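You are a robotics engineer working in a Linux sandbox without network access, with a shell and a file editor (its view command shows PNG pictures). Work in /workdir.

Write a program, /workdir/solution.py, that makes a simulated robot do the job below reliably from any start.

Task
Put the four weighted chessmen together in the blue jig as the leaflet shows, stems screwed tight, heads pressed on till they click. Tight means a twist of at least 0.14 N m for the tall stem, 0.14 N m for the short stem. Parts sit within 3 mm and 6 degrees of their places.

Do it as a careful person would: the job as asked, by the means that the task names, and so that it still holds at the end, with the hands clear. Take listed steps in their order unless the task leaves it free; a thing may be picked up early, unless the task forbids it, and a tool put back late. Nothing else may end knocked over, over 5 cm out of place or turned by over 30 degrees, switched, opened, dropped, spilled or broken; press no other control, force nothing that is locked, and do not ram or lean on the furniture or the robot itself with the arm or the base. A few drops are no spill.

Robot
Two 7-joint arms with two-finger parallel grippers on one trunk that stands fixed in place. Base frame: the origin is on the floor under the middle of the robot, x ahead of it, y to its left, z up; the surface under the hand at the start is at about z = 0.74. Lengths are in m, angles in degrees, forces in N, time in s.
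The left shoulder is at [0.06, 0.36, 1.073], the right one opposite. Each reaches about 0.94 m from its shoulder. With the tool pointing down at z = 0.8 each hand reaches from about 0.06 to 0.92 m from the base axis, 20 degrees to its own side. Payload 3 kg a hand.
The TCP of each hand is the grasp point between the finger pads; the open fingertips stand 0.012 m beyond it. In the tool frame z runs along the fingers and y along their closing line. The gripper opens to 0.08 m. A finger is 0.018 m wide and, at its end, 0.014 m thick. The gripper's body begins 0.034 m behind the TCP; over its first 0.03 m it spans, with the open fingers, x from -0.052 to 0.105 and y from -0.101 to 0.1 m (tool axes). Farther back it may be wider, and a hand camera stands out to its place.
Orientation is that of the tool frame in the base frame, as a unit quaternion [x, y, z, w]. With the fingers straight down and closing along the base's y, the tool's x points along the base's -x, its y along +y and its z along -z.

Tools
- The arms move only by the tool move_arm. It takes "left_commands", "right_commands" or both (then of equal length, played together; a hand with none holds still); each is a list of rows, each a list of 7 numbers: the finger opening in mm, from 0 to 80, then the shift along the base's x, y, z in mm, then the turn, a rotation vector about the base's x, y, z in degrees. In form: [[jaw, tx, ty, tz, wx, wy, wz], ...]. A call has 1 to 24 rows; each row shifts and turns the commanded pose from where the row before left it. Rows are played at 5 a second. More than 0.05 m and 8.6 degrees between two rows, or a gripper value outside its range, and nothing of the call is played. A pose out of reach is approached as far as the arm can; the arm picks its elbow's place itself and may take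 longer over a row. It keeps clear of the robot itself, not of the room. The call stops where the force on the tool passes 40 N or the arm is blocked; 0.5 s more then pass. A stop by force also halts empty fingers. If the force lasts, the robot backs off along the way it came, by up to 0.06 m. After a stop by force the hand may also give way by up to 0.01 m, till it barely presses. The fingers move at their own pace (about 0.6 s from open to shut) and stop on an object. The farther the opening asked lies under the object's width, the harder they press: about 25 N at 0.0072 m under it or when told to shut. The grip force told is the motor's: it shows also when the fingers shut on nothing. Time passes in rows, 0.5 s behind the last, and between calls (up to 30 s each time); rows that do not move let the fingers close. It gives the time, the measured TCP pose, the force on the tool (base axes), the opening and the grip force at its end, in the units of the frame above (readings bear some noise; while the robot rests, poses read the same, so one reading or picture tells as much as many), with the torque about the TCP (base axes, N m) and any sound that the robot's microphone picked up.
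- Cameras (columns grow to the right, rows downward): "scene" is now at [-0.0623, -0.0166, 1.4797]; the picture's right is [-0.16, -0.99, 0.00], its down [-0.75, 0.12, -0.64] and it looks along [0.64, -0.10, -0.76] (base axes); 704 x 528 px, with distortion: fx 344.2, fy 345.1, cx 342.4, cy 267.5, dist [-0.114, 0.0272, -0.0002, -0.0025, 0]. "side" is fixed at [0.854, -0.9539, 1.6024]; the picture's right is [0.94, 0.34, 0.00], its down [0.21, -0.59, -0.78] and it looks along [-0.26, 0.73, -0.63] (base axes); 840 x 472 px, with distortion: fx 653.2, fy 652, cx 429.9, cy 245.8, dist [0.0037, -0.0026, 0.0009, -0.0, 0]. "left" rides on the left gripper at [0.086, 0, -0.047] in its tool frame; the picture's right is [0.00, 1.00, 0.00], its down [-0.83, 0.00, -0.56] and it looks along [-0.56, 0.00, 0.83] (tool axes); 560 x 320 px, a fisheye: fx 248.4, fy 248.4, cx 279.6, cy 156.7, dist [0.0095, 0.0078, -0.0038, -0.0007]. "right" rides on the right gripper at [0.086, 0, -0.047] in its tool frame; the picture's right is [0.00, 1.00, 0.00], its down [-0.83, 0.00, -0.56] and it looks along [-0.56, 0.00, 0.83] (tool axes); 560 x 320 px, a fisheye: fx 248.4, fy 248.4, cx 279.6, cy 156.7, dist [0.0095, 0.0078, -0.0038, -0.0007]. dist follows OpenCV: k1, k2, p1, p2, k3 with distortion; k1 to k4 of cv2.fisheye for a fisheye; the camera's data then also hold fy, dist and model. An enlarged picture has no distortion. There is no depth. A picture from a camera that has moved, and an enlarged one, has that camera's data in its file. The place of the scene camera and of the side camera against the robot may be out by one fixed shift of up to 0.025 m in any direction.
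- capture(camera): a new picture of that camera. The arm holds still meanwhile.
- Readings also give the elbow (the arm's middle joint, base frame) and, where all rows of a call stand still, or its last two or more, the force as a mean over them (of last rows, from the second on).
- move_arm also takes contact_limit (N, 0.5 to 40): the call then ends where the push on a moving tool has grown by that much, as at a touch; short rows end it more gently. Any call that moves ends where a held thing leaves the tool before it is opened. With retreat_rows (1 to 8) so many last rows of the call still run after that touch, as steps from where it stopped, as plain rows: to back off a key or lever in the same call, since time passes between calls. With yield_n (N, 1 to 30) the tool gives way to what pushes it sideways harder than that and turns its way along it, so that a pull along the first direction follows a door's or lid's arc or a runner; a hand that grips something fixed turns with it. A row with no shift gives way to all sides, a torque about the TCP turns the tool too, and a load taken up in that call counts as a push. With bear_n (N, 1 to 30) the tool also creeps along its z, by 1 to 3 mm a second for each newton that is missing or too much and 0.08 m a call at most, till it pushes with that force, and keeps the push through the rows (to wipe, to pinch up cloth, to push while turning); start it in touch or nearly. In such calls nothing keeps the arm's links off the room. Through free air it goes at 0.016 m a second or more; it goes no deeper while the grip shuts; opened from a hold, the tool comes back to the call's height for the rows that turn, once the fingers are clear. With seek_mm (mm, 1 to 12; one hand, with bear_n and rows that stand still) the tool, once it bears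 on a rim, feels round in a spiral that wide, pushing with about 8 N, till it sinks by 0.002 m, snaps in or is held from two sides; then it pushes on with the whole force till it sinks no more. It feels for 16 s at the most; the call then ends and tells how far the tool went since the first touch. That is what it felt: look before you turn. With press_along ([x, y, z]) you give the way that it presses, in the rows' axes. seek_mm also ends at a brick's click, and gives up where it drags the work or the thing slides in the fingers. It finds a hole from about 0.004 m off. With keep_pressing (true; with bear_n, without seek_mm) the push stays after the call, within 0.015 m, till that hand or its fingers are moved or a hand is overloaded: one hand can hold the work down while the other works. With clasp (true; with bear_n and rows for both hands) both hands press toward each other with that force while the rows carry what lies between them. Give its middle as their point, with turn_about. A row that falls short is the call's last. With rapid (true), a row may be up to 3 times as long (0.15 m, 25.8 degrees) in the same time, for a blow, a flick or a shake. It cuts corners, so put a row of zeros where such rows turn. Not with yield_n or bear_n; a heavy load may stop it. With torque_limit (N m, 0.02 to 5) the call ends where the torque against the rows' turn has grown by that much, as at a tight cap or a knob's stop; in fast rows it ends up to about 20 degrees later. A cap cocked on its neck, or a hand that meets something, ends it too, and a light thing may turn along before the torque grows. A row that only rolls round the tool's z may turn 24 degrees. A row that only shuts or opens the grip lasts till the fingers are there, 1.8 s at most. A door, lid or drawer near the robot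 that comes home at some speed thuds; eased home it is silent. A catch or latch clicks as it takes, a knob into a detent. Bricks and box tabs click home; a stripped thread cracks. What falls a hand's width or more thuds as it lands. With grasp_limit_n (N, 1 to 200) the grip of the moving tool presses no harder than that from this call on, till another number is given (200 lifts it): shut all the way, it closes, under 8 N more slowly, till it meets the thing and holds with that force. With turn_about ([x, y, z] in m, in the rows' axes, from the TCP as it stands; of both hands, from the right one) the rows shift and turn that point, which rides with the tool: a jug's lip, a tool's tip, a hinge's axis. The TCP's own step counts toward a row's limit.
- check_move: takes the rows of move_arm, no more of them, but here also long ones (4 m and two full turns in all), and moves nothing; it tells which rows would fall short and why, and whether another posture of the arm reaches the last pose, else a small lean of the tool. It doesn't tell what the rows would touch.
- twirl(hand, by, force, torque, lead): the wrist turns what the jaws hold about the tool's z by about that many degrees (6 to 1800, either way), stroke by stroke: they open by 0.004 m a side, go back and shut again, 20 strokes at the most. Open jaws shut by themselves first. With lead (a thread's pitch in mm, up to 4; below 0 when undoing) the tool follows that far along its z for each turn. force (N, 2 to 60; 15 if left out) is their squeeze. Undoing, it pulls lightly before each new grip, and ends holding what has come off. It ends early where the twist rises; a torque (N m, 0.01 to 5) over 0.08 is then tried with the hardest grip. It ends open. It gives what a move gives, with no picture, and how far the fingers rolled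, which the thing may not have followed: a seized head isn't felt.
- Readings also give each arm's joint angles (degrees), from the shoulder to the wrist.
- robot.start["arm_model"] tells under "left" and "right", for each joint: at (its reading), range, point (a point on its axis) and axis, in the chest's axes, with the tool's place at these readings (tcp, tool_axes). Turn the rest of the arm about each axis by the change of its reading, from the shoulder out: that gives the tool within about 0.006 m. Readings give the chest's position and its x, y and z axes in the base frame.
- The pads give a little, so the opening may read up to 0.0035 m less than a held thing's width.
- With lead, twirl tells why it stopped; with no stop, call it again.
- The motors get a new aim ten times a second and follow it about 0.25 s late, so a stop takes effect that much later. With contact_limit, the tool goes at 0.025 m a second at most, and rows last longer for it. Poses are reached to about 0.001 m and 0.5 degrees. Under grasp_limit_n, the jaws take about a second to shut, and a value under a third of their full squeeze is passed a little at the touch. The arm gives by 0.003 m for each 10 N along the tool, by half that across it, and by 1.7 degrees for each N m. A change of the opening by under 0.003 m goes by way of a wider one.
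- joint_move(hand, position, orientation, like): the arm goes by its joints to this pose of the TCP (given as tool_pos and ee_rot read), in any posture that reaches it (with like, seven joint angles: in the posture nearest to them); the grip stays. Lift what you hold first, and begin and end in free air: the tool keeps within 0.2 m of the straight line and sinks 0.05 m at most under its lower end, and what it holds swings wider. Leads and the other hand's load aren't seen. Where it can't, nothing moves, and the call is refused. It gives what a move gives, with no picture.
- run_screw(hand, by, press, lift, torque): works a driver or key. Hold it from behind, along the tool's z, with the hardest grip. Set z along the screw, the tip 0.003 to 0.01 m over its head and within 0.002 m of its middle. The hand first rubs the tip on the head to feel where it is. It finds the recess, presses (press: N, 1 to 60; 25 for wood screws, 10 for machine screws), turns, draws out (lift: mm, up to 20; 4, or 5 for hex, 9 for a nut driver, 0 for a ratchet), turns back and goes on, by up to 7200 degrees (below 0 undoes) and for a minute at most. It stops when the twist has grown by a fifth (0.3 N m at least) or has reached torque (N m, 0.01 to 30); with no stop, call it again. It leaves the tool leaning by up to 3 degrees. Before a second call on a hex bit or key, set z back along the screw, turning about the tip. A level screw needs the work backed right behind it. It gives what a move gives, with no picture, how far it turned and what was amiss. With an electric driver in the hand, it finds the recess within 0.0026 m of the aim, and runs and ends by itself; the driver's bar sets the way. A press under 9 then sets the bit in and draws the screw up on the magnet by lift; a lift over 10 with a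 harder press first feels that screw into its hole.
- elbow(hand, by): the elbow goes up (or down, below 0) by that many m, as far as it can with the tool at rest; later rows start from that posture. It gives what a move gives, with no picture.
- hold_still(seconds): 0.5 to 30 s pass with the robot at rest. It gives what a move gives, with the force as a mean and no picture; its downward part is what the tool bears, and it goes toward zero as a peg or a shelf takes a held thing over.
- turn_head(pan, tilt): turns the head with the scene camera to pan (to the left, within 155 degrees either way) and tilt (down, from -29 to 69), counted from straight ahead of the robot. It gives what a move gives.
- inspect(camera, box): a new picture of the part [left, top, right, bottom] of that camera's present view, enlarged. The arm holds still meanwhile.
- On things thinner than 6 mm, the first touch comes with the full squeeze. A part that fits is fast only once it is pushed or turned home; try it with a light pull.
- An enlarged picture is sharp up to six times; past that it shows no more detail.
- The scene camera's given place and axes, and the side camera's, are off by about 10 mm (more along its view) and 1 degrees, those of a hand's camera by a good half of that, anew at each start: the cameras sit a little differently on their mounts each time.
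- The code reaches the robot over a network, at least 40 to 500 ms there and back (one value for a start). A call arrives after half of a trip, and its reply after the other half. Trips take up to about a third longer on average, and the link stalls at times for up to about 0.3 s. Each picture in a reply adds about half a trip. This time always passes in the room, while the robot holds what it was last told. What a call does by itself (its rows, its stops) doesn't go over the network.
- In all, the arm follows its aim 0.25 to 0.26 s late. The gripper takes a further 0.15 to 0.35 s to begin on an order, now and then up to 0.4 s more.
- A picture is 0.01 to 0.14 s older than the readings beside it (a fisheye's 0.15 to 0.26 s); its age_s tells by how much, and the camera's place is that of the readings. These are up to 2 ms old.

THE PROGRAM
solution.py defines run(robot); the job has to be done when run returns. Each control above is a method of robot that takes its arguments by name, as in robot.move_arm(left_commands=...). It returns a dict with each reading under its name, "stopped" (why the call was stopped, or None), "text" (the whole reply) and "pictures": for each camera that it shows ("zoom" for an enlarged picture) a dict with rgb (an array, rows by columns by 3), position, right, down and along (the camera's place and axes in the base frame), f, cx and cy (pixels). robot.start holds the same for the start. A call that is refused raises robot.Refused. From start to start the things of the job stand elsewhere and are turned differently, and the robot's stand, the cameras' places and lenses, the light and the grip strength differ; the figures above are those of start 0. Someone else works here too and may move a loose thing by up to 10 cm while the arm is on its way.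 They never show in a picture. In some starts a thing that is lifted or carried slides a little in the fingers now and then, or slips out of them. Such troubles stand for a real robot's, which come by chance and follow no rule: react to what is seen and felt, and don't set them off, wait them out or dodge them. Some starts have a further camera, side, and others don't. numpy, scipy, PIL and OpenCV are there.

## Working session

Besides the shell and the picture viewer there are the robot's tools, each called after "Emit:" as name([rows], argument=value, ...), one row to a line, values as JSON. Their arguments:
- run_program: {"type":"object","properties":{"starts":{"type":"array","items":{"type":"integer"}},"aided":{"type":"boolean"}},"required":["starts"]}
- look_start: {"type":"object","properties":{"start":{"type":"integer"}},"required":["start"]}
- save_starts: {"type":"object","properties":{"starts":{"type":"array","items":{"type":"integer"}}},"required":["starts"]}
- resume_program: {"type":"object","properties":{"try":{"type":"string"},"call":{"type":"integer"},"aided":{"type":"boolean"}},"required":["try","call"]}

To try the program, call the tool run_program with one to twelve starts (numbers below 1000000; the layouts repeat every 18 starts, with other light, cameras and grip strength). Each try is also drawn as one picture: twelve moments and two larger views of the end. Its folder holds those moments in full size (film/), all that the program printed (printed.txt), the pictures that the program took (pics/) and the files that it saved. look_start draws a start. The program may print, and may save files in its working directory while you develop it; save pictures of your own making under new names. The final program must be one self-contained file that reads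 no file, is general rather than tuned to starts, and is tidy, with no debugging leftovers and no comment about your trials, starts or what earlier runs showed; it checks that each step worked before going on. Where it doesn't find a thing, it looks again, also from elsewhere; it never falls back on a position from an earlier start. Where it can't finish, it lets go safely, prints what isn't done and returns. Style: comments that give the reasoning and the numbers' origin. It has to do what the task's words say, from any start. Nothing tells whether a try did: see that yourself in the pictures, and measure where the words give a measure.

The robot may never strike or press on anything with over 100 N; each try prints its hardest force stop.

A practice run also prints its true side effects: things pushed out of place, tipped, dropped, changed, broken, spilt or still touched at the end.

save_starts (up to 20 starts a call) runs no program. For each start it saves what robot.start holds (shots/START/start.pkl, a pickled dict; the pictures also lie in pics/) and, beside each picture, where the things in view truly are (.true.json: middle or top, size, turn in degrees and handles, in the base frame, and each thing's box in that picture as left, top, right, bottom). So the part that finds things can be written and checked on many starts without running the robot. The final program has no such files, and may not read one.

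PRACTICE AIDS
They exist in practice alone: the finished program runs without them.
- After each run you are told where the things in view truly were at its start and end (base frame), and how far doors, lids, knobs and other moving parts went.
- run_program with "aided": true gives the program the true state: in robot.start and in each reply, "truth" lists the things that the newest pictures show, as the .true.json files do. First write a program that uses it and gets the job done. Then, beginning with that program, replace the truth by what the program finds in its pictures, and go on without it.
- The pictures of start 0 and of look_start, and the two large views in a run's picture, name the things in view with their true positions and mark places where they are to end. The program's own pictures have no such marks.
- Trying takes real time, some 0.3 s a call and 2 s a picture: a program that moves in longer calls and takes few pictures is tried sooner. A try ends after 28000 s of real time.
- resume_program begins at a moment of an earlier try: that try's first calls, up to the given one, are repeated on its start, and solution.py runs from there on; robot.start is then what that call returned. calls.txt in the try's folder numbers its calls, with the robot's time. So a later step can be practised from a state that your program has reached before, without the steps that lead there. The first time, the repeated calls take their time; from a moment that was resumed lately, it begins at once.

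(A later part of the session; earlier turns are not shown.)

```bash
cd /workdir; cat dev/src/15_shapes.py dev/src/60_dev.py
```

```text
# ---------------------------------------------------------------------------------------------------------
# The things of the job. Sizes were measured in enlarged pictures of the parts. A shape is a list of convex
# pieces, each given by its corners; z is the part's axis and z = 0 its underside.

def lathe(*rings, sides=24, centre=(0.0, 0.0)):
    """A convex piece turned from (radius, height) pairs."""
    angles = np.arange(sides) * 2 * math.pi / sides
    return np.vstack([np.c_[centre[0] + r * np.cos(angles), centre[1] + r * np.sin(angles), np.full(sides, z)]
                      for r, z in rings])


def block(xs, ys, zs):
    return np.array(list(itertools.product(xs, ys, zs)), float)


def hexagon(flats, *heights):
    return lathe(*[(flats / math.sqrt(3), z) for z in heights], sides=6)


def foot_shape(flats):
    return [hexagon(flats, 0, 14), lathe((3.9, 14), (3.9, 34), sides=12)]


def stem_shape(rim, waist, collar):
    return [lathe((rim, 0), (rim, 5), (rim - 1.5, 6.2)), lathe((rim - 1.5, 6), (rim - 1.5, 11.3), waist[0]),
            lathe(*waist), lathe(waist[1], (7.5, 31)), lathe((7.5, 31), (7.5, collar - 7)),
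            lathe((7.5, collar - 7), (11, collar - 3), (11, collar)),
            lathe((3.35, collar), (3.35, collar + 8), sides=12)]


def ring_of(count, radius, start=0.0):
    return [about_z(start + i * 360 / count)[:2, 0] * radius for i in range(count)]


NECK = [lathe((10, 0), (10, 3), (8.5, 4.2)), lathe((8.5, 4), (8.5, 13.5))]
MITRE = [(8.5, 10), (10.2, 16), (10, 22), (7, 29), (3.5, 32)]
MERLON_TOPS = [np.array([about_z(45 + 90 * i + angle) @ [radius, 0, 28] for radius, half in ((13, 31.5), (9.5, -26.5))
                         for angle in np.linspace(-half, half, 5)]) for i in range(4)]


def edge_loops(loops, spacing=0.7):
    """Points along closed chains of edges; each row holds a point and its edge's direction."""
    rows = []
    for corners in loops:
        for a, b in zip(corners, np.roll(corners, -1, 0)):
            count = max(1, round(length(b - a) / spacing))
            rows += [np.r_[a + (b - a) * (i + 0.5) / count, b - a] for i in range(count)]
    return np.array(rows)


def slit_edge(height):
    """Where a plane through that height on the axis, rising by 0.9 toward -x, cuts the bishop's mitre."""
    angles, z = np.radians(np.linspace(93, 267, 30)), height
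    for _ in range(8):
        radius = np.interp(z, *np.transpose(MITRE)[::-1])
        z = height - 0.9 * radius * np.cos(angles)
    return np.c_[radius * np.cos(angles), radius * np.sin(angles), z]


def skin_of(pieces, spacing=3.0):
    """Points all over the surface, for measuring clearances."""
    points = []
    for piece in pieces:
        for a, b, c in piece[ConvexHull(piece).simplices]:
            count = math.ceil(max(length(a - b), length(b - c), length(a - c)) / spacing)
            u, v = np.argwhere(np.tri(count + 1)[::-1]).T[:, :, None] / count
            points.append(a + u * (b - a) + v * (c - a))
    return thin_out(np.vstack(points), spacing)


def thin_out(points, spacing):
    return points[np.unique(np.rint(points / spacing), axis=0, return_index=True)[1]]


class Kind:
    """A sort of part. `grip` holds the height of the TCP and that of the band which the pads touch, `middle` is
    the height of its centre of mass, and after a turn by `period` its outline is the same (0: after any turn).
    `shown` are the pieces whose outline is looked for, and `marks` the edges that tell how a head is turned."""

    def __init__(self, name, pieces, grip, grip_width, middle, period=0, shown=None, marks=()):
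        self.name, self.pieces, self.period, self.marks = name, pieces, period, edge_loops(marks)
        self.role = name.split()[-1]
        self.most_tilt = 90 if self.role == 'weight' else 180  # a weight is the same either way up
        (self.grip_at, self.band), self.grip_width, self.middle = grip, grip_width, middle
        self.shown = shown or pieces
        self.corners = np.vstack(pieces)
        self.height = self.corners[:, 2].max()
        self.radius = np.hypot(*self.corners[:, :2].T).max()
        # Let go at little more than half of the tilt that would tip it over, it drops back on its underside.
        underside = self.corners[self.corners[:, 2] == 0]
        self.safe_tilt = 0.55 * math.degrees(math.atan2(underside[:, 1].max(), middle))
        self.skin = skin_of(pieces)
        self.box = np.array([[self.corners.min(0), self.corners.max(0)]])
        self.faces = [ConvexHull(piece).equations for piece in pieces]
        lattice = block(*[np.arange(low + 1.5, high, 3) for low, high in self.box[0].T])
        self.core = lattice[self.contains(lattice)]

    def contains(self, points):
        return np.any([(points @ faces[:, :3].T + faces[:, 3]).max(1) < 0 for faces in self.faces], axis=0)

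    def rest_height(self, axes):
        """How high its centre of mass is over level ground."""
        return -((self.corners - UP * self.middle) @ axes[2]).min()

    def upright_axes(self):
        step = {'rack': 3, 'foot': 12}.get(self.role, 45)
        return [about_z(yaw) for yaw in range(0, max(1, self.period), step)]

    def fallen_axes(self):
        """The ways it can lie: at each tilt where its middle is lower than at the tilts next to it."""
        spin = about_z(30 if self.role == 'foot' else 90)
        poses = [turn([0, tilt, 0]) @ spin for tilt in range(182)]
        level = np.array([self.rest_height(axes) for axes in poses])
        rests = [i for i in range(45, self.most_tilt + 1) if level[i] <= level[i - 8:i + 9].min()]
        return [about_z(yaw) @ poses[i] for i in rests for yaw in range(0, 360 if i < 178 else 1, 12)]

    def any_axes(self):
        """All ways it can be turned, 15 to 20 degrees apart."""
        spins = (0, 20, 40) if self.role == 'foot' else (0,)
        return [about_z(heading) @ turn([0, tilt, 0]) @ about_z(spin) for spin in spins
                for tilt in range(0, self.most_tilt + 1, 15)
                for heading in np.linspace(0, 360, max(1, round(20 * math.sin(math.radians(tilt)))), endpoint=False)]


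def weight_kind(name, width):
    # Polished steel mirrors the table in its side, so only the top face shows a dependable outline.
    return Kind(name, [lathe((width / 2, 0), (width / 2, 10))], (14, 6.5), width, 5,
                shown=[lathe((width / 2, 10), sides=36)])


LARGE_FOOT = Kind('large foot', foot_shape(46), (19.2, 10.8), 46, 8, 60)
SMALL_FOOT = Kind('small foot', foot_shape(40), (19.2, 10.8), 40, 8, 60)
LARGE_WEIGHT = weight_kind('large weight', 28)
SMALL_WEIGHT = weight_kind('small weight', 23)
TALL_STEM = Kind('tall stem', stem_shape(19, [(12.5, 17.5), (9, 25)], 73), (53, 51), 15, 30)
SHORT_STEM = Kind('short stem', stem_shape(16.5, [(10.4, 16.5), (8.4, 24)], 53), (38, 36.5), 15, 22)
KING = Kind('king head', NECK + [lathe((8.5, 13.5), (13, 26), (13, 28), (7, 31)),
                                 block((-2.25, 2.25), (-2.25, 2.25), (31, 46)),
                                 block((-7, 7), (-2.25, 2.25), (37, 42))], (25, 27), 26, 19, 180,
            marks=[block(xs, (-2.25, 2.25), [z])[[0, 1, 3, 2]]
                   for xs, z in (((-7, -2.25), 42), ((-2.25, 2.25), 46), ((2.25, 7), 42))])
QUEEN = Kind('queen head', NECK + [lathe((8.5, 13.5), (14, 28), (14, 30)), lathe((6, 30), (4, 32), (0.1, 33))]
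             + [lathe((1.7, 30), (1.7, 32), (0.8, 33), sides=6, centre=c) for c in ring_of(8, 11.7)],
             (26, 28), 28, 19, 45, marks=[lathe((1.6, 32), sides=12, centre=c) for c in ring_of(8, 11.7)])
BISHOP = Kind('bishop head', [NECK[0], lathe((8.5, 4), (8.5, 10)), lathe(*MITRE)], (20, 18), 20.4, 16,
              marks=[np.vstack([slit_edge(18.05), slit_edge(16.35)[::-1]])])
ROOK = Kind('rook head', [lathe((10, 0), (10, 6)), lathe((10, 6), (13, 10), (13, 22))]
            + [np.vstack([top, top - 6 * UP]) for top in MERLON_TOPS], (19, 16), 26, 14, 90, marks=MERLON_TOPS)
RACK_PLATE = block((-115, 115), (-22, 22), (0, 8))
RACK = Kind('grey rack', [RACK_PLATE] + [lathe((3.2, 8), (3.2, 16), centre=(x, 0)) for x in (-90, -30, 30, 90)],
            (0, 0), 0, 4, 180, shown=[RACK_PLATE])

# The jig's x runs along its row of pockets from the rook to the king, its y from the back to the labels.
JIG = Kind('blue jig', [block((-152, 152), (-36, 46), (0, 13))], (0, 0), 0, 6, 360)
JIG_TABS = skin_of([block((side * 152, side * 172), (-12, 12), (0, 11)) for side in (-1, 1)])
POCKET_FLOOR, POCKET_PLAY = 8.0, 1.2

# The leaflet's chessmen: the pocket's place along the jig, the colour, and the parts from the bottom up.
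CHESSMEN = {
    'rook': (-114, 'black', (SMALL_FOOT, SMALL_WEIGHT, SHORT_STEM, ROOK)),
    'bishop': (-38, 'white', (SMALL_FOOT, SMALL_WEIGHT, SHORT_STEM, BISHOP)),
    'queen': (38, 'black', (LARGE_FOOT, LARGE_WEIGHT, TALL_STEM, QUEEN)),
    'king': (114, 'white', (LARGE_FOOT, LARGE_WEIGHT, TALL_STEM, KING)),
}


class Thing:
    """A part, the rack or the jig, where it is believed to be; `score` is how much of its outline was seen."""

    def __init__(self, kind, tone, at, axes, score=0.0):
        self.kind, self.tone, self.score = kind, tone, score
        self.at, self.axes = np.array(at, float), np.array(axes, float)

    def __str__(self):
        return f'{self.tone} {self.kind.name}'

    def moved(self, at=None, axes=None):
        return Thing(self.kind, self.tone, self.at if at is None else at, self.axes if axes is None else axes)

    def place(self, points):
        return np.asarray(points, float) @ self.axes.T + self.at

    def local(self, points):
        return (points - self.at) @ self.axes

    def in_frame(self, origin, axes):
        return self.moved((self.at - origin) @ axes, axes.T @ self.axes)

    def from_frame(self, origin, axes):
        return self.moved(origin + axes @ self.at, axes @ self.axes)

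    @property
    def centre(self):
        return self.at + self.axes[:, 2] * self.kind.middle

    @property
    def tilt(self):
        return math.degrees(math.acos(np.clip(self.axes[2, 2], -1, 1)))

    @property
    def yaw(self):
        return bearing(self.axes[:, 0])

    @property
    def skin(self):
        return self.place(self.kind.skin)

    def overlaps(self, other):
        """Whether the two share more of their room than a weight does with the stud in its hole (12 %)."""
        return length(self.centre - other.centre) < 80 and any(
            a.kind.contains(a.local(b.place(b.kind.core))).mean() > 0.18 for a, b in ((self, other), (other, self)))
# DEV-BEGIN
import os, re
DROPS = {}
def dev_drops():
    start = int(re.findall(r'\d+', os.path.basename(os.getcwd()))[-1]) if re.findall(r'start\d+', os.getcwd()) else 0
    return start, DROPS.get(start)
_insert, _work, _unseated = Job.insert, Job.work, Table.unseated
def dev_insert(self, hand, home):
    start, stages = dev_drops()
    key = (str(home), round(home.at[1]))
    if stages and home.kind.role in stages and key not in DEV.setdefault('dropped', set()):
        DEV['dropped'].add(key); rng = np.random.default_rng([start, len(DEV['dropped'])]); room = Room(self.table)
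        for _ in range(30):
            local = self.table.jig.local(home.at) + [rng.uniform(-60, 60), rng.uniform(-50, 60), 0]
            pose = best_placing(room, hand.grip, home, True)[1]
            pose[:3] += self.table.jig.place(local) - home.at - UP * 30; pose[4] = rng.uniform(-10, 10)
            with contextlib.suppress(NoWay):
                hand.travel(room, pose); break
        note('DROP', str(home), self.table.jig.local(hand.part().at))
        hand.set_jaw(hand.opening + 10); hand.rest(); hand.set_jaw(0)
        raise Trouble('injected drop')
    return _insert(self, hand, home)
def dev_unseated(self):
    wanted = _unseated(self)
    for lost in DEV.get('lost', []): wanted.remove(lost)
    return wanted
def dev_work(self):
    start, stages = dev_drops()
    if not stages: return _work(self)
    self.persist(self.survey); given_up = set(); roles = ['foot', 'weight', 'stem', 'head']
    for stage, name in itertools.product(range(1 + max(map(roles.index, stages))), CHESSMEN):
        if name in given_up: continue
        home, began = self.table.home(name, stage), DEV['t']
        for tries in range(5):
            try:
                if tries or self.in_doubt: self.free_hands()
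                self.install(name, stage); note('RESULT ok', str(home), tries, round(DEV['t'] - began)); break
            except (Trouble, self.robot.Refused, ValueError, cv2.error) as trouble:
                note('TROUBLE', name, stage, trouble if isinstance(trouble, Trouble) else traceback.format_exc()); self.in_doubt = True
        else:
            note('RESULT lost', str(home)); print('lost', home); given_up.add(name); self.brought_home = False
            self.free_hands(); self.use(None); self.cameras.capture('scene')
            DEV.setdefault('lost', []).append((home.kind, home.tone))
            for t in DEV['truth']:
                c = np.array(t['centre']) * 1000
                if t['name'].replace('steel ', '') == home.kind.name and not any(length(p.place(UP * p.kind.height / 2) - c) < 6 for p in self.table.parts() if (p.kind, p.tone) != (home.kind, home.tone) or p not in self.table.loose):
                    r = max(home.kind.radius, home.kind.height / 2)
                    self.table.furniture = np.vstack([self.table.furniture, block(np.arange(-r, r, 3) + c[0], np.arange(-r, r, 3) + c[1], [t['foot_top_z'][1] * 1000])])
Job.insert, Job.work, Table.unseated = dev_insert, dev_work, dev_unseated
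# DEV-END
```

```bash
cd /workdir; cat dev/lg.sh; ls data/018/113; ls runs | tail -20; grep -n "TROUBLE" data/018/113/log.txt | head
```

```text
#!/bin/bash
# lg.sh run start from to width
awk -v a=${3:-0} -v b=${4:-99999} '$1>=a && $1<=b' /workdir/data/$1/$2/log.txt | grep -v '^ *[0-9.]*   \. ' | sed 's/array(\(\[[^]]*\]\))/\1/g; s/  */ /g; s/^ //; s/ rack [^ ]* missing/ missing/; s/\] \[\[.*/]/; s/\] \[\]$/]/' | awk '$2=="stock"{k=$0; sub(/^[^ ]* /,"",k); if(k==p)next; p=k} $2=="examined" && ($0 !~ /score 0\.[4-9]/){next} {print}' | cut -c1-${5:-200}
data.pkl
log.txt
pics
printed.txt
016_start26
016_start3
016_start33
016_start6
016_start7
016_start9
017_start13
017_start15
017_start26
017_start3
017_start7
017_start9
018_start109
018_start110
018_start112
018_start113
018_start118
018_start120
018_start124
018_start125
647:1153.8 TROUBLE ('king', 2) the fingers did not find the collar of the white tall stem
813:1609.4 TROUBLE ('king', 2) no white tall stem is to be seen
1000:2115.8 TROUBLE ('king', 2) the white tall stem is not where it was seen
1196:2631.2 TROUBLE ('king', 2) the white tall stem is not where it was seen
1331:3003.4 TROUBLE ('king', 2) no white tall stem is to be seen
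1488:3418.0 TROUBLE ('king', 2) no white tall stem is to be seen
1639:3824.4 TROUBLE ('king', 2) no white tall stem is to be seen
1779:4206.1 TROUBLE ('king', 2) no white tall stem is to be seen
```

```bash
cd /workdir; cat dev/src/40_plan.py
```

```text
# ---------------------------------------------------------------------------------------------------------
# Planning: which hand takes a part, how, and where it puts it.

class Grip:
    """A way to take a part: the tool's pose, the part as it will lie in the tool, and the fingers' openings.

    A makeshift grip has a `hold`: a height on the part's axis, and that point's x and z in the tool."""

    def __init__(self, hand, part, yaw, lean, hold=None):
        kind, axes, skin = part.kind, tool_axes(yaw, lean), part.skin
        band, aside, depth = hold or (kind.band, 0, kind.grip_at - kind.band)
        tcp = part.place(UP * band) - axes @ [aside, 0, depth]
        # The pads reach 11.5 beyond the TCP and 9 to each side; they stay 2.5 over what the part rests on.
        tips = tcp[2] + 11.5 * axes[2, 2] - 9 * abs(axes[2, 0])
        rise = max(0.0, skin[:, 2].min() + 2.5 - tips)
        tcp[2] += rise
        x, y, z = ((skin - tcp) @ axes).T
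        self.width = 2 * abs(y[(abs(x) < 9) & (z > -8) & (z < 11.5)]).max(initial=0)
        self.opening = min(80.0, 2 * abs(y[skin[:, 2] > tips + rise - 1]).max(initial=0) + (9 if hold else 15))
        self.hand, self.pose, self.held = hand, np.r_[tcp, yaw, lean], part.in_frame(tcp, axes)
        self.hold, self.cost = hold, math.inf

    def is_firm(self):
        """Whether the pads meet the part opposite each other and with their faces, and nothing else meets it."""
        if not self.hold:
            return self.width > 10 and abs(self.held.axes[1, 2]) < 0.22
        x, y, z = self.held.skin.T
        inner, outer = (abs(x) < 7.5) & (z > -6) & (z < 9.5), (abs(x) < 10) & (z < 13)
        if z.min() < -30 or not inner.any():
            return False
        contacts = []
        for side in (y, -y):
            touching = inner & (side > side[outer].max() - 1)
            if not touching.any():
                return False
            contacts.append(np.c_[x, side, z][touching].mean(0))
        return length(np.subtract(*contacts)) < 0.2 * self.width and self.opening < 80


def is_upright(part):
    """Up to about 25 degrees a part either falls back on its underside or leans on something."""
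    return part.tilt < 25


def grips(room, hand, part, lean, hold=None):
    """The grips at that lean that the hand can take, the cheapest first."""
    across = bearing(part.axes[:, 2]) + np.arange(0, 360, 15 if hold else 180)
    if hold or 25 <= part.tilt < 160:
        yaws = across
    else:
        yaws = part.yaw + np.arange(0, 360, 60 if part.kind.role == 'foot' else 15)
    found = [Grip(hand, part, yaw, lean, hold) for yaw in yaws]
    for grip in filter(Grip.is_firm, found):
        grip.cost = room.pose_cost(hand, grip.pose, grip.opening) + 40 * hand.parked
    return sorted((grip for grip in found if grip.cost < math.inf), key=lambda grip: grip.cost)


def makeshift_grips(room, hand, part, lean):
    """For a part that has fallen where its usual grips are barred: by either end, off the pads' middle, or
    with their very tips."""
    kind = part.kind
    for aside, band, depth in itertools.product((0, 5, -5), (kind.band, kind.height - 6, 3, kind.height / 2), (3, 8)):
        found = grips(room, hand, part, lean, (band, aside, depth))
        if found:
            return found
    return []


def best_placing(room, grip, target, at_home):
    """The cost and the tool's pose for putting the gripped part at the target. On the table the part may be
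    turned as suits the arm; at home in the jig only as far as it looks the same."""
    hand, held = grip.hand, grip.held
    lean = lean_of(held.axes[:, 2])
    if grip.hold:
        # The part is put down as it lay and left to settle.
        ways = [(grip.pose[3] + spin, grip.pose[4]) for spin in range(0, 360, 30)]
    elif is_upright(target):
        yaw = target.yaw - bearing(tool_axes(0, lean) @ held.axes[:, 0])
        ways = [(yaw + spin, lean) for spin in range(0, 360, at_home and held.kind.period or 15)]
    else:
        yaw = bearing(target.axes[:, 2])
        ways = [(yaw, wrap(lean - target.tilt)), (yaw + 180, wrap(lean + target.tilt))]
    # The hand can't lie flat on the table; a fallen part is raised as far as it can be and tips the rest itself.
    rest = held.kind.safe_tilt if is_upright(target) else 15
    ways = [(yaw, lean - math.copysign(short, lean), short) for short in (0, rest / 2, rest) for yaw, lean in ways
            if not short or abs(lean) > 45 and not (at_home or grip.hold)]
    best = math.inf, None
    for yaw, lean, short in ways:
        axes = tool_axes(yaw, lean)
        centre = target.centre + UP * (held.kind.rest_height(axes @ held.axes) - held.kind.rest_height(target.axes))
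        pose = hand.unwound(np.r_[centre - axes @ held.centre, yaw, lean])
        cost = 0.4 * abs(pose[3] - hand.unwound(grip.pose)[3]) + 300 * short / rest
        if at_home and held.kind.role == 'stem':
            # The first clockwise turn of the screw is made with this same grip.
            cost += 3 * max(0, hand.middle_yaw(pose[:3]) + 10 - pose[3])
        if cost + 6 * abs(lean) < best[0] and abs(lean) < 75:
            if not at_home:
                # Where the hand would touch the table first, the part may be let go up to 6 above it.
                drop = max(0.0, room.lift_needed(hand, pose, grip.opening, 14) + 0.01)
                pose[2] += drop
                cost += 40 * drop if drop < 6 else math.inf
            if cost < best[0]:
                best = min(best, (cost + room.pose_cost(hand, pose, grip.opening), pose), key=lambda way: way[0])
    return best


class Planner:
    """Plans one move of a part at a time: home to the jig if it can, else to a better place on the table."""

    def __init__(self, table, hands):
        self.table, self.hands = table, hands

    def next_move(self, part, home):
        """The part to move now, its grip and its target, or None. It may be another part, which is in the way."""
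        room = Room(self.table, without=[part])
        in_the_way = [other for other in self.table.loose
                      if other is not part and np.hypot(*(other.skin - home.at)[:, :2].T).min() < home.kind.radius + 3]
        if in_the_way:
            return self.out_of_the_way(in_the_way[0], home.at)
        able = self.able_hands(room, home)
        if not able:
            return self.make_room(part, home.at, [lambda room: self.able_hands(room, home)])
        if part.tilt < 4:
            moves = [(grip.cost + best_placing(room, grip, home, True)[0], grip)
                     for hand in able for grip in grips(room, hand, part, 0)[:8]]
            cost, grip = min(moves, key=lambda move: move[0], default=(math.inf, None))
            if cost < 700:
                return part, grip, home
        return self.make_room(part, part.at, [
            functools.partial(self.to_table, part=part, next_hands=able, toward=home.at, choose=choose)
            for choose in (grips, makeshift_grips)])

    def able_hands(self, room, home):
        """The hands that can put the part home straight from above, with ease if there are such."""
        costs = [best_placing(room, Grip(hand, home, home.yaw, 0), home, True)[0] for hand in self.hands]
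        return [hand for hand, cost in zip(self.hands, costs) if cost < min(costs) + 250]

    def make_room(self, part, place, plans):
        """The move of the first plan that works, or else of a neighbour of that place which alone bars it.
        Where no single neighbour is to blame, the nearest one goes."""
        others = sorted((other for other in self.table.loose if other is not part and length(other.at - place) < 220),
                        key=lambda other: length(other.at - place) - other.kind.height)[:4]
        for plan in plans:
            move = plan(Room(self.table, without=[part]))
            for other in others:
                if not move and plan(Room(self.table, without=[part, other])):
                    move = self.out_of_the_way(other, place)
            if move:
                return move
        return next(filter(None, (self.out_of_the_way(other, place) for other in others)), None)

    def out_of_the_way(self, part, place):
        room = Room(self.table, without=[part])
        return (self.to_table(room, part, self.hands, part.at, grips, place)
                or self.to_table(room, part, self.hands, part.at, makeshift_grips, place))

    def free_spots(self, room, part, next_hands, toward, clear_of):
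        """Bare places on the table that one of the next hands reaches with ease, the handiest first."""
        bare = cv2.dilate(self.table.built_over, disc(160)) == 0
        spots = (GRID + UP * self.table.level)[::12, ::12][bare[::12, ::12]]
        reach = np.array([np.hypot(*(spots - hand.shoulder)[:, :2].T) for hand in next_hands])
        gap = room.tree.query(spots[:, :2])[0] - part.kind.radius
        # The table begins about 280 ahead and reaches 600 or more to either side; a part is kept well inside.
        good = ((reach > 500) & (reach < 720)).any(0) & (gap > 30) & (spots[:, 0] > 400) & (abs(spots[:, 1]) < 480)
        if clear_of is not None:
            good &= np.linalg.norm(spots - clear_of, axis=1) > 160
        cost = (np.linalg.norm(spots - part.at, axis=1) + np.linalg.norm(spots - toward, axis=1)
                - 4 * np.minimum(gap, 100))
        chosen = []
        for spot in spots[good][np.argsort(cost[good])]:
            if len(chosen) < 6 and all(length(spot - other) > 70 for other in chosen):
                chosen.append(spot)
        return chosen

    def to_table(self, room, part, next_hands, toward, choose, clear_of=None):
        """A move to a free spot, where the part stands upright. A fallen part that can't be stood up at once is
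        laid there with its top toward the arm, which suits the next move."""
        kind, lying = part.kind, part.kind.fallen_axes()[0]
        spots = self.free_spots(room, part, next_hands, toward, clear_of)

        @functools.cache
        def by_lean(lean):
            return [grip for hand in self.hands for grip in choose(room, hand, part, lean)[:3]]

        for standing in (True,) if is_upright(part) else (True, False):
            best = math.inf, None
            for lean in 0, 8, -8, 16, -16, 22, -22, 26, -26, 32, -32, 40, -40, 46, -46:
                for grip in by_lean(lean) if 6 * abs(lean) < best[0] else ():
                    for rank, spot in enumerate(spots):
                        axes = np.eye(3) if standing else about_z(bearing(grip.hand.shoulder - spot)) @ lying
                        target = part.moved(spot - UP * (kind.corners @ axes[2]).min(), axes)
                        cost = grip.cost + 40 * rank
                        if cost < best[0]:
                            cost += best_placing(room, grip, target, False)[0]
                        if cost < best[0]:
                            best = cost, (part, grip, target)
            if best[1]:
                return best[1]
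        return None
```

```bash
cd /workdir; awk '$1>=1095 && $1<=1175' data/018/113/log.txt | sed 's/array(\(\[[^]]*\]\))/\1/g; s/  */ /g' | cut -c1-260; ls data/018/113/pics | wc -l; sed -n '660,690p' runs/018_start113/calls.txt | cut -c1-220
```

```text
1095.5 . r [592.9 -62.9 879.5 110. 0.2] F [ 0.2 -0.9 -0.7] Tz -0.05 o 36.6 q [ 18. 114. -73.] 
1096.5 . r [593.5 -61.4 890.8 110. 0.2] F [ 0. 0.3 -0.2] Tz -0.02 o 36.6 q [ 19. 114. -73.] 
1097.7 . r [593.6 -61.4 891. 110.1 0.2] F [ 0. -0.6 -0.3] Tz -0.01 o 36.6 q [ 19. 114. -73.] 
1097.7 at home black tall stem pic 113 score 0.72 moved [-1. 0.6 -0.8] [0.3 0.2 0. ] true-found [ 1.5 -0.4 -1. ] yaw 99 tilt 0
1097.7 move white tall stem [ 535.9 -332.8 741.4] right [ 535.8 -332.7 794.4 105. 0. ] None tilt 0.17 cost 0.0 to [593.6 13.8 763.3] 0.0
1103.7 . r [ 536.4 -332.3 869.1 105.2 0.2] F [-0.1 0.4 -0.1] Tz -0.02 o 36.6 q [ 13. 142. -99.] 
1104.9 . r [ 536.6 -332.1 869.1 105.1 0. ] F [-0.6 0.3 -0.3] Tz 0.05 o 36.6 q [ 13. 142. -99.] 
1104.9 locate white tall stem pic 116 score 0.76 moved [-0.8 0.5 0. ] [ 0.2 0.1 -0. ] true-found [ 1. 0.4 -1.8] yaw -14 tilt 0
1107.3 . r [ 535.6 -332.3 857.2 105.1 0. ] F [ 0.5 -0.5 -0.5] Tz -0.05 o 36.6 q [ 13. 142. -98.] 
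1108.2 . r [ 535.6 -332.3 857.3 105.1 0. ] F [ 0.2 0.1 -0.4] Tz 0.01 o 36.6 q [ 13. 142. -98.] 
1109.0 . r [ 534.5 -332.1 857.5 105.1 -0. ] F [ 0.3 0.2 -0.3] Tz 0.01 o 36.6 q [ 13. 142. -98.] 
1110.0 . r [ 534.4 -332.1 857.4 105.1 0. ] F [0.1 0.8 0. ] Tz -0.01 o 36.6 q [ 13. 142. -98.] 
1110.8 . r [ 534.6 -333.4 857.2 105.1 0. ] F [-0.5 0.8 -0.4] Tz 0.01 o 36.6 q [ 12. 142. -98.] 
1111.7 . r [ 535.5 -332.1 857.4 105.1 0. ] F [ 0.2 -0.7 -0.5] Tz 0.01 o 36.6 q [ 13. 142. -98.] 
1112.6 . r [ 534.5 -333.1 857.3 105.1 -0. ] F [0.6 1. 0.3] Tz 0.04 o 36.6 q [ 12. 142. -98.] 
1113.5 . r [ 535.5 -332.2 857.2 105.1 0. ] F [-0.3 -0.1 -0.1] Tz 0.0 o 36.6 q [ 13. 142. -98.] 
1114.4 . r [ 535.5 -332.2 857.2 105.1 0. ] F [ 0.3 -0.5 0.2] Tz 0.0 o 36.6 q [ 13. 142. -98.] 
1117.7 . r [ 535.5 -332.5 794.9 105.2 0. ] F [-0.4 0.2 -0.5] Tz -0.05 o 36.6 q [ 9. 141. -94.] 
1118.6 . r [ 534.7 -332.5 794.9 105.1 0. ] F [ 0.7 -0.6 0.4] Tz 0.0 o 36.6 q [ 9. 141. -94.] 
1119.9 . r [ 534.7 -332.5 795. 105.1 -0.1] F [ 0.5 0. -0.6] Tz 0.03 o 14.2 q [ 9. 141. -94.] 
1119.9 gripped white tall stem width 14.94 opening 14.2
1122.2 . r [ 534.5 -332.4 804.5 105.1 -0.1] F [ 0.5 0.2 -1. ] Tz 0.0 o 14.2 q [ 10. 141. -95.] 
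1127.2 . r [593.8 11.3 874.6 104.6 -0.5] F [-0.2 0.5 0.4] Tz 0.0 o 14.4 q [ 16. 104. -62.] 
1128.4 . r [593.8 11.2 874.8 104.6 -0.5] F [-0.6 0.1 0.5] Tz -0.02 o 14.4 q [ 16. 104. -62.] 
1128.4 in hand white tall stem pic 118 score 0.57 moved [0. 0.7 4.5] [ 0. 0. -0.] true-found [ 0.9 -0. -1. ] yaw -17 tilt 1
1131.5 . r [595.5 15.4 852.4 105.1 -0.5] F [-0.6 0.2 -0.5] Tz 0.01 o 14.4 q [ 16. 103. -62.] 
1132.4 . r [595.4 15.5 852.5 105.1 -0.5] F [ 0. 0.1 -0.5] Tz 0.01 o 14.4 q [ 16. 103. -62.] 
1133.3 . r [594.4 14.1 852.6 105.1 -0.5] F [ 0.7 0. -0.6] Tz -0.04 o 14.4 q [ 16. 103. -62.] 
1134.6 . r [594.8 14.5 839.4 105.1 -0.5] F [0. 0. 0.1] Tz -0.03 o 14.4 q [ 15. 103. -61.] 
1135.5 . r [594.1 13.6 837.7 105.1 -0.5] F [ 0.4 -0.1 -0.7] Tz -0.01 o 14.4 q [ 15. 103. -61.] 
1136.3 . r [593.9 13.7 837.7 105.1 -0.5] F [-0.4 -0.1 -0.1] Tz -0.02 o 14.4 q [ 15. 103. -61.] 
1137.2 . r [593.9 13.7 837.7 105.1 -0.5] F [ 0.1 -1. -0.3] Tz -0.01 o 14.4 q [ 15. 103. -61.] 
1138.1 . r [594.8 15. 837.6 105.1 -0.5] F [ 0.8 -0.4 0.4] Tz -0.04 o 14.4 q [ 15. 103. -61.] 
1139.0 . r [594.9 14.9 837.9 105.1 -0.5] F [-0.2 0.3 -1.1] Tz -0.01 o 14.4 q [ 15. 103. -61.] 
1139.9 . r [594.1 13.8 837.9 105.1 -0.5] F [ 0.6 -0.5 -0.3] Tz -0.01 o 14.4 q [ 15. 103. -61.] 
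1142.2 . r [594.1 14.1 827.7 105.2 -0.3] F [-0.2 -0.3 -0.3] Tz 0.0 o 14.4 q [ 15. 103. -61.] ["stopped in row 7 (right hand): the force on the tool changed by as much as was asked; the commanded pose now lies on the row's line, as far along as t"]
1142.2 touched at 0.04 [-0.6 0.2]
1144.9 . r [594.3 13.8 827. -15.2 -0.4] F [-1.3 1.9 3.2] Tz 0.05 o 14.3 q [ -7. 103. 46.] 
1146.4 . r [594.8 13.3 828.3 -15.3 -0.4] F [-0.8 -0.6 2.1] Tz 0.02 o 37.9 q [ -6. 103. 46.] 
1147.7 . r [593.6 13. 835.2 -14.8 -0.3] F [-0.3 -1. -1. ] Tz 0.02 o 38.1 q [ -7. 103. 46.] 
1151.6 . r [593.5 14. 840.5 120.1 -0.2] F [-0.8 -0.8 -0.7] Tz -0.02 o 38.1 q [ 19. 104. -74.] 
1152.5 . r [593.9 14. 839.2 119.9 0.1] F [ 0.5 -0.4 -0.8] Tz 0.0 o 38.1 q [ 19. 103. -74.] 
1153.8 . r [593.8 14. 839.7 119.9 0. ] F [-0.3 -0.6 0.1] Tz 0.0 o 14.2 q [ 19. 103. -74.] 
1153.8 TROUBLE ('king', 2) the fingers did not find the collar of the white tall stem
1155.0 . r [593.9 14. 839.7 119.9 0. ] F [-0.9 -1.2 0.7] Tz 0.01 o 14.2 q [ 19. 103. -74.] 
1156.2 . r [593.9 14. 839.4 119.9 0. ] F [ 0.3 -0.4 -0.7] Tz -0.01 o 38.5 q [ 19. 103. -74.] 
1157.9 . r [594.5 13.2 930.3 119.9 0.1] F [ 0.1 0.5 -1.1] Tz -0.02 o 38.5 q [ 22. 103. -77.] 
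1159.8 . r [592. 14.5 891.2 119.9 -0.1] F [-0.5 -0.8 -1. ] Tz 0.0 o 37.1 q [ 21. 104. -75.] 
1161.0 . r [592. 14.4 891.3 119.9 -0.1] F [-0.3 0.9 -1.3] Tz 0.01 o 37.1 q [ 21. 104. -75.] 
1161.0 at home white tall stem pic 120 score 0.07 moved [-0.1 0.1 1.3] [-0. 0. 0.] true-found [ 0.5 -75.9 -3.1] yaw 99 tilt 0
1165.0 . r [595.3 13. 890.6 209.8 -0.1] F [-0.1 0. -1.5] Tz 0.0 o 37.1 q [ 36. 103. -158.] 
1166.2 . r [595.4 12.8 891.4 209.9 -0.1] F [ 1.1 0.5 -1.2] Tz 0.0 o 37.1 q [ 36. 103. -158.] 
1166.2 at home white tall stem pic 122 score 0.08 moved [-0.1 0. 10.9] [-0. -0. -0.] true-found [ 0.4 -75.8 -12.8] yaw 99 tilt 0
1172.6 . r [592.3 13.5 891.2 29.7 0.1] F [-0.4 -0.8 -1.1] Tz 0.03 o 37.1 q [ 5. 104. 8.] 
1173.8 . r [592.4 13.3 891.1 29.9 0.1] F [ 0. 0.2 -0.5] Tz 0.0 o 37.1 q [ 5. 104. 7.] 
1173.8 at home white tall stem pic 124 score 0.09 moved [-0.1 0.2 9.4] [-0.1 -0. -0. ] true-found [ 0.5 -76. -11.2] yaw 99 tilt 0
1544
660 1117.7 s move_arm
661 1118.6 s move_arm
662 1119.9 s move_arm
663 1122.2 s move_arm
664 1127.2 s move_arm
665 1128.4 s hold_still
666 1128.6 s capture
667 1128.9 s inspect
668 1131.5 s move_arm
669 1132.4 s move_arm
670 1133.3 s move_arm
671 1134.6 s move_arm
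672 1135.5 s move_arm
673 1136.3 s move_arm
674 1137.2 s move_arm
675 1138.1 s move_arm
676 1139.0 s move_arm
677 1139.9 s move_arm
678 1142.2 s move_arm
679 1144.9 s move_arm
680 1146.4 s move_arm
681 1147.7 s move_arm
682 1151.6 s move_arm
683 1152.5 s move_arm
684 1153.8 s move_arm
685 1155.0 s hold_still
686 1156.2 s move_arm
687 1157.9 s move_arm
688 1159.8 s move_arm
689 1161.0 s hold_still
690 1161.2 s capture
```

```bash
cd /workdir; ls data/018/113/pics | sed -n '228,256p'; cat dev/mont.py; cat dev/rp.py
```

```text
1192_right.png
1193_zoom.json
1193_zoom.png
1196_right.json
1196_right.png
1197_zoom.json
1197_zoom.png
1201_right.json
1201_right.png
1202_zoom.json
1202_zoom.png
1203_scene.json
1203_scene.png
1206_right.json
1206_right.png
1207_zoom.json
1207_zoom.png
1219_right.json
1219_right.png
1220_zoom.json
1220_zoom.png
1229_scene.json
1229_scene.png
122_right.json
122_right.png
1233_right.json
1233_right.png
1234_zoom.json
1234_zoom.png
import sys, cv2, numpy as np
def mont(files, out, cols, w=None):
    ims=[cv2.imread(f) if isinstance(f,str) else f for f in files]
    if w: ims=[cv2.resize(i,(w,int(i.shape[0]*w/i.shape[1])),interpolation=cv2.INTER_AREA) for i in ims]
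    H=max(i.shape[0] for i in ims); W=max(i.shape[1] for i in ims)
    rows=(len(ims)+cols-1)//cols
    m=np.zeros((rows*H,cols*W,3),np.uint8)
    for k,i in enumerate(ims):
        m[k//cols*H:k//cols*H+i.shape[0],k%cols*W:k%cols*W+i.shape[1]]=i
        if isinstance(files[k],str): cv2.putText(m,files[k].split('/')[-1][:-4],(k%cols*W+4,k//cols*H+14),0,0.45,(0,0,255),1)
    cv2.imwrite(out,m)
if __name__=='__main__':
    mont(sys.argv[4:],sys.argv[1],int(sys.argv[2]),int(sys.argv[3]))
from lib import *
import pickle,glob,os
def replay(run,s):
    d=f'/workdir/data/{run}/{s}'; D=pickle.load(open(d+'/data.pkl','rb'))
    files=[f for f in sorted(glob.glob(d+'/pics/*.png'),key=lambda f:int(os.path.basename(f).split('_')[0])) if not os.path.basename(f).startswith('000_')]
    assert len(files)==len(D['pics']),(len(files),len(D['pics']))
    D['files']=files
    if 'mounts' not in D:
        m={c:np.zeros(6) for c in ('scene','left','right')}; D['mounts']=m
        n=next(i for i,p in enumerate(D['pics']) if i>12 and (p['camera']=='scene' or p.get('name')=='zoom'))
        V=[view(D,i+1) for i in range(n)]; V=[v for i,v in enumerate(V) if i<9 or v.lens.get('model')=='fisheye']
        j=calibrate(spot_jig(V[0],740),V[1:],m); D['jig']=(j.at,j.axes); pickle.dump(D,open(d+'/data.pkl','wb'))
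    return D
def view(D,n):
    p=dict(D['pics'][n-1]); p['rgb']=cv2.imread(D['files'][n-1])[:,:,::-1].copy(); return View(p,p['camera'],D['mounts'][p['camera']])
def thing_of(f,which='found'): return Thing(KINDS[f['kind']],f['tone'],*f[which][:2])
```

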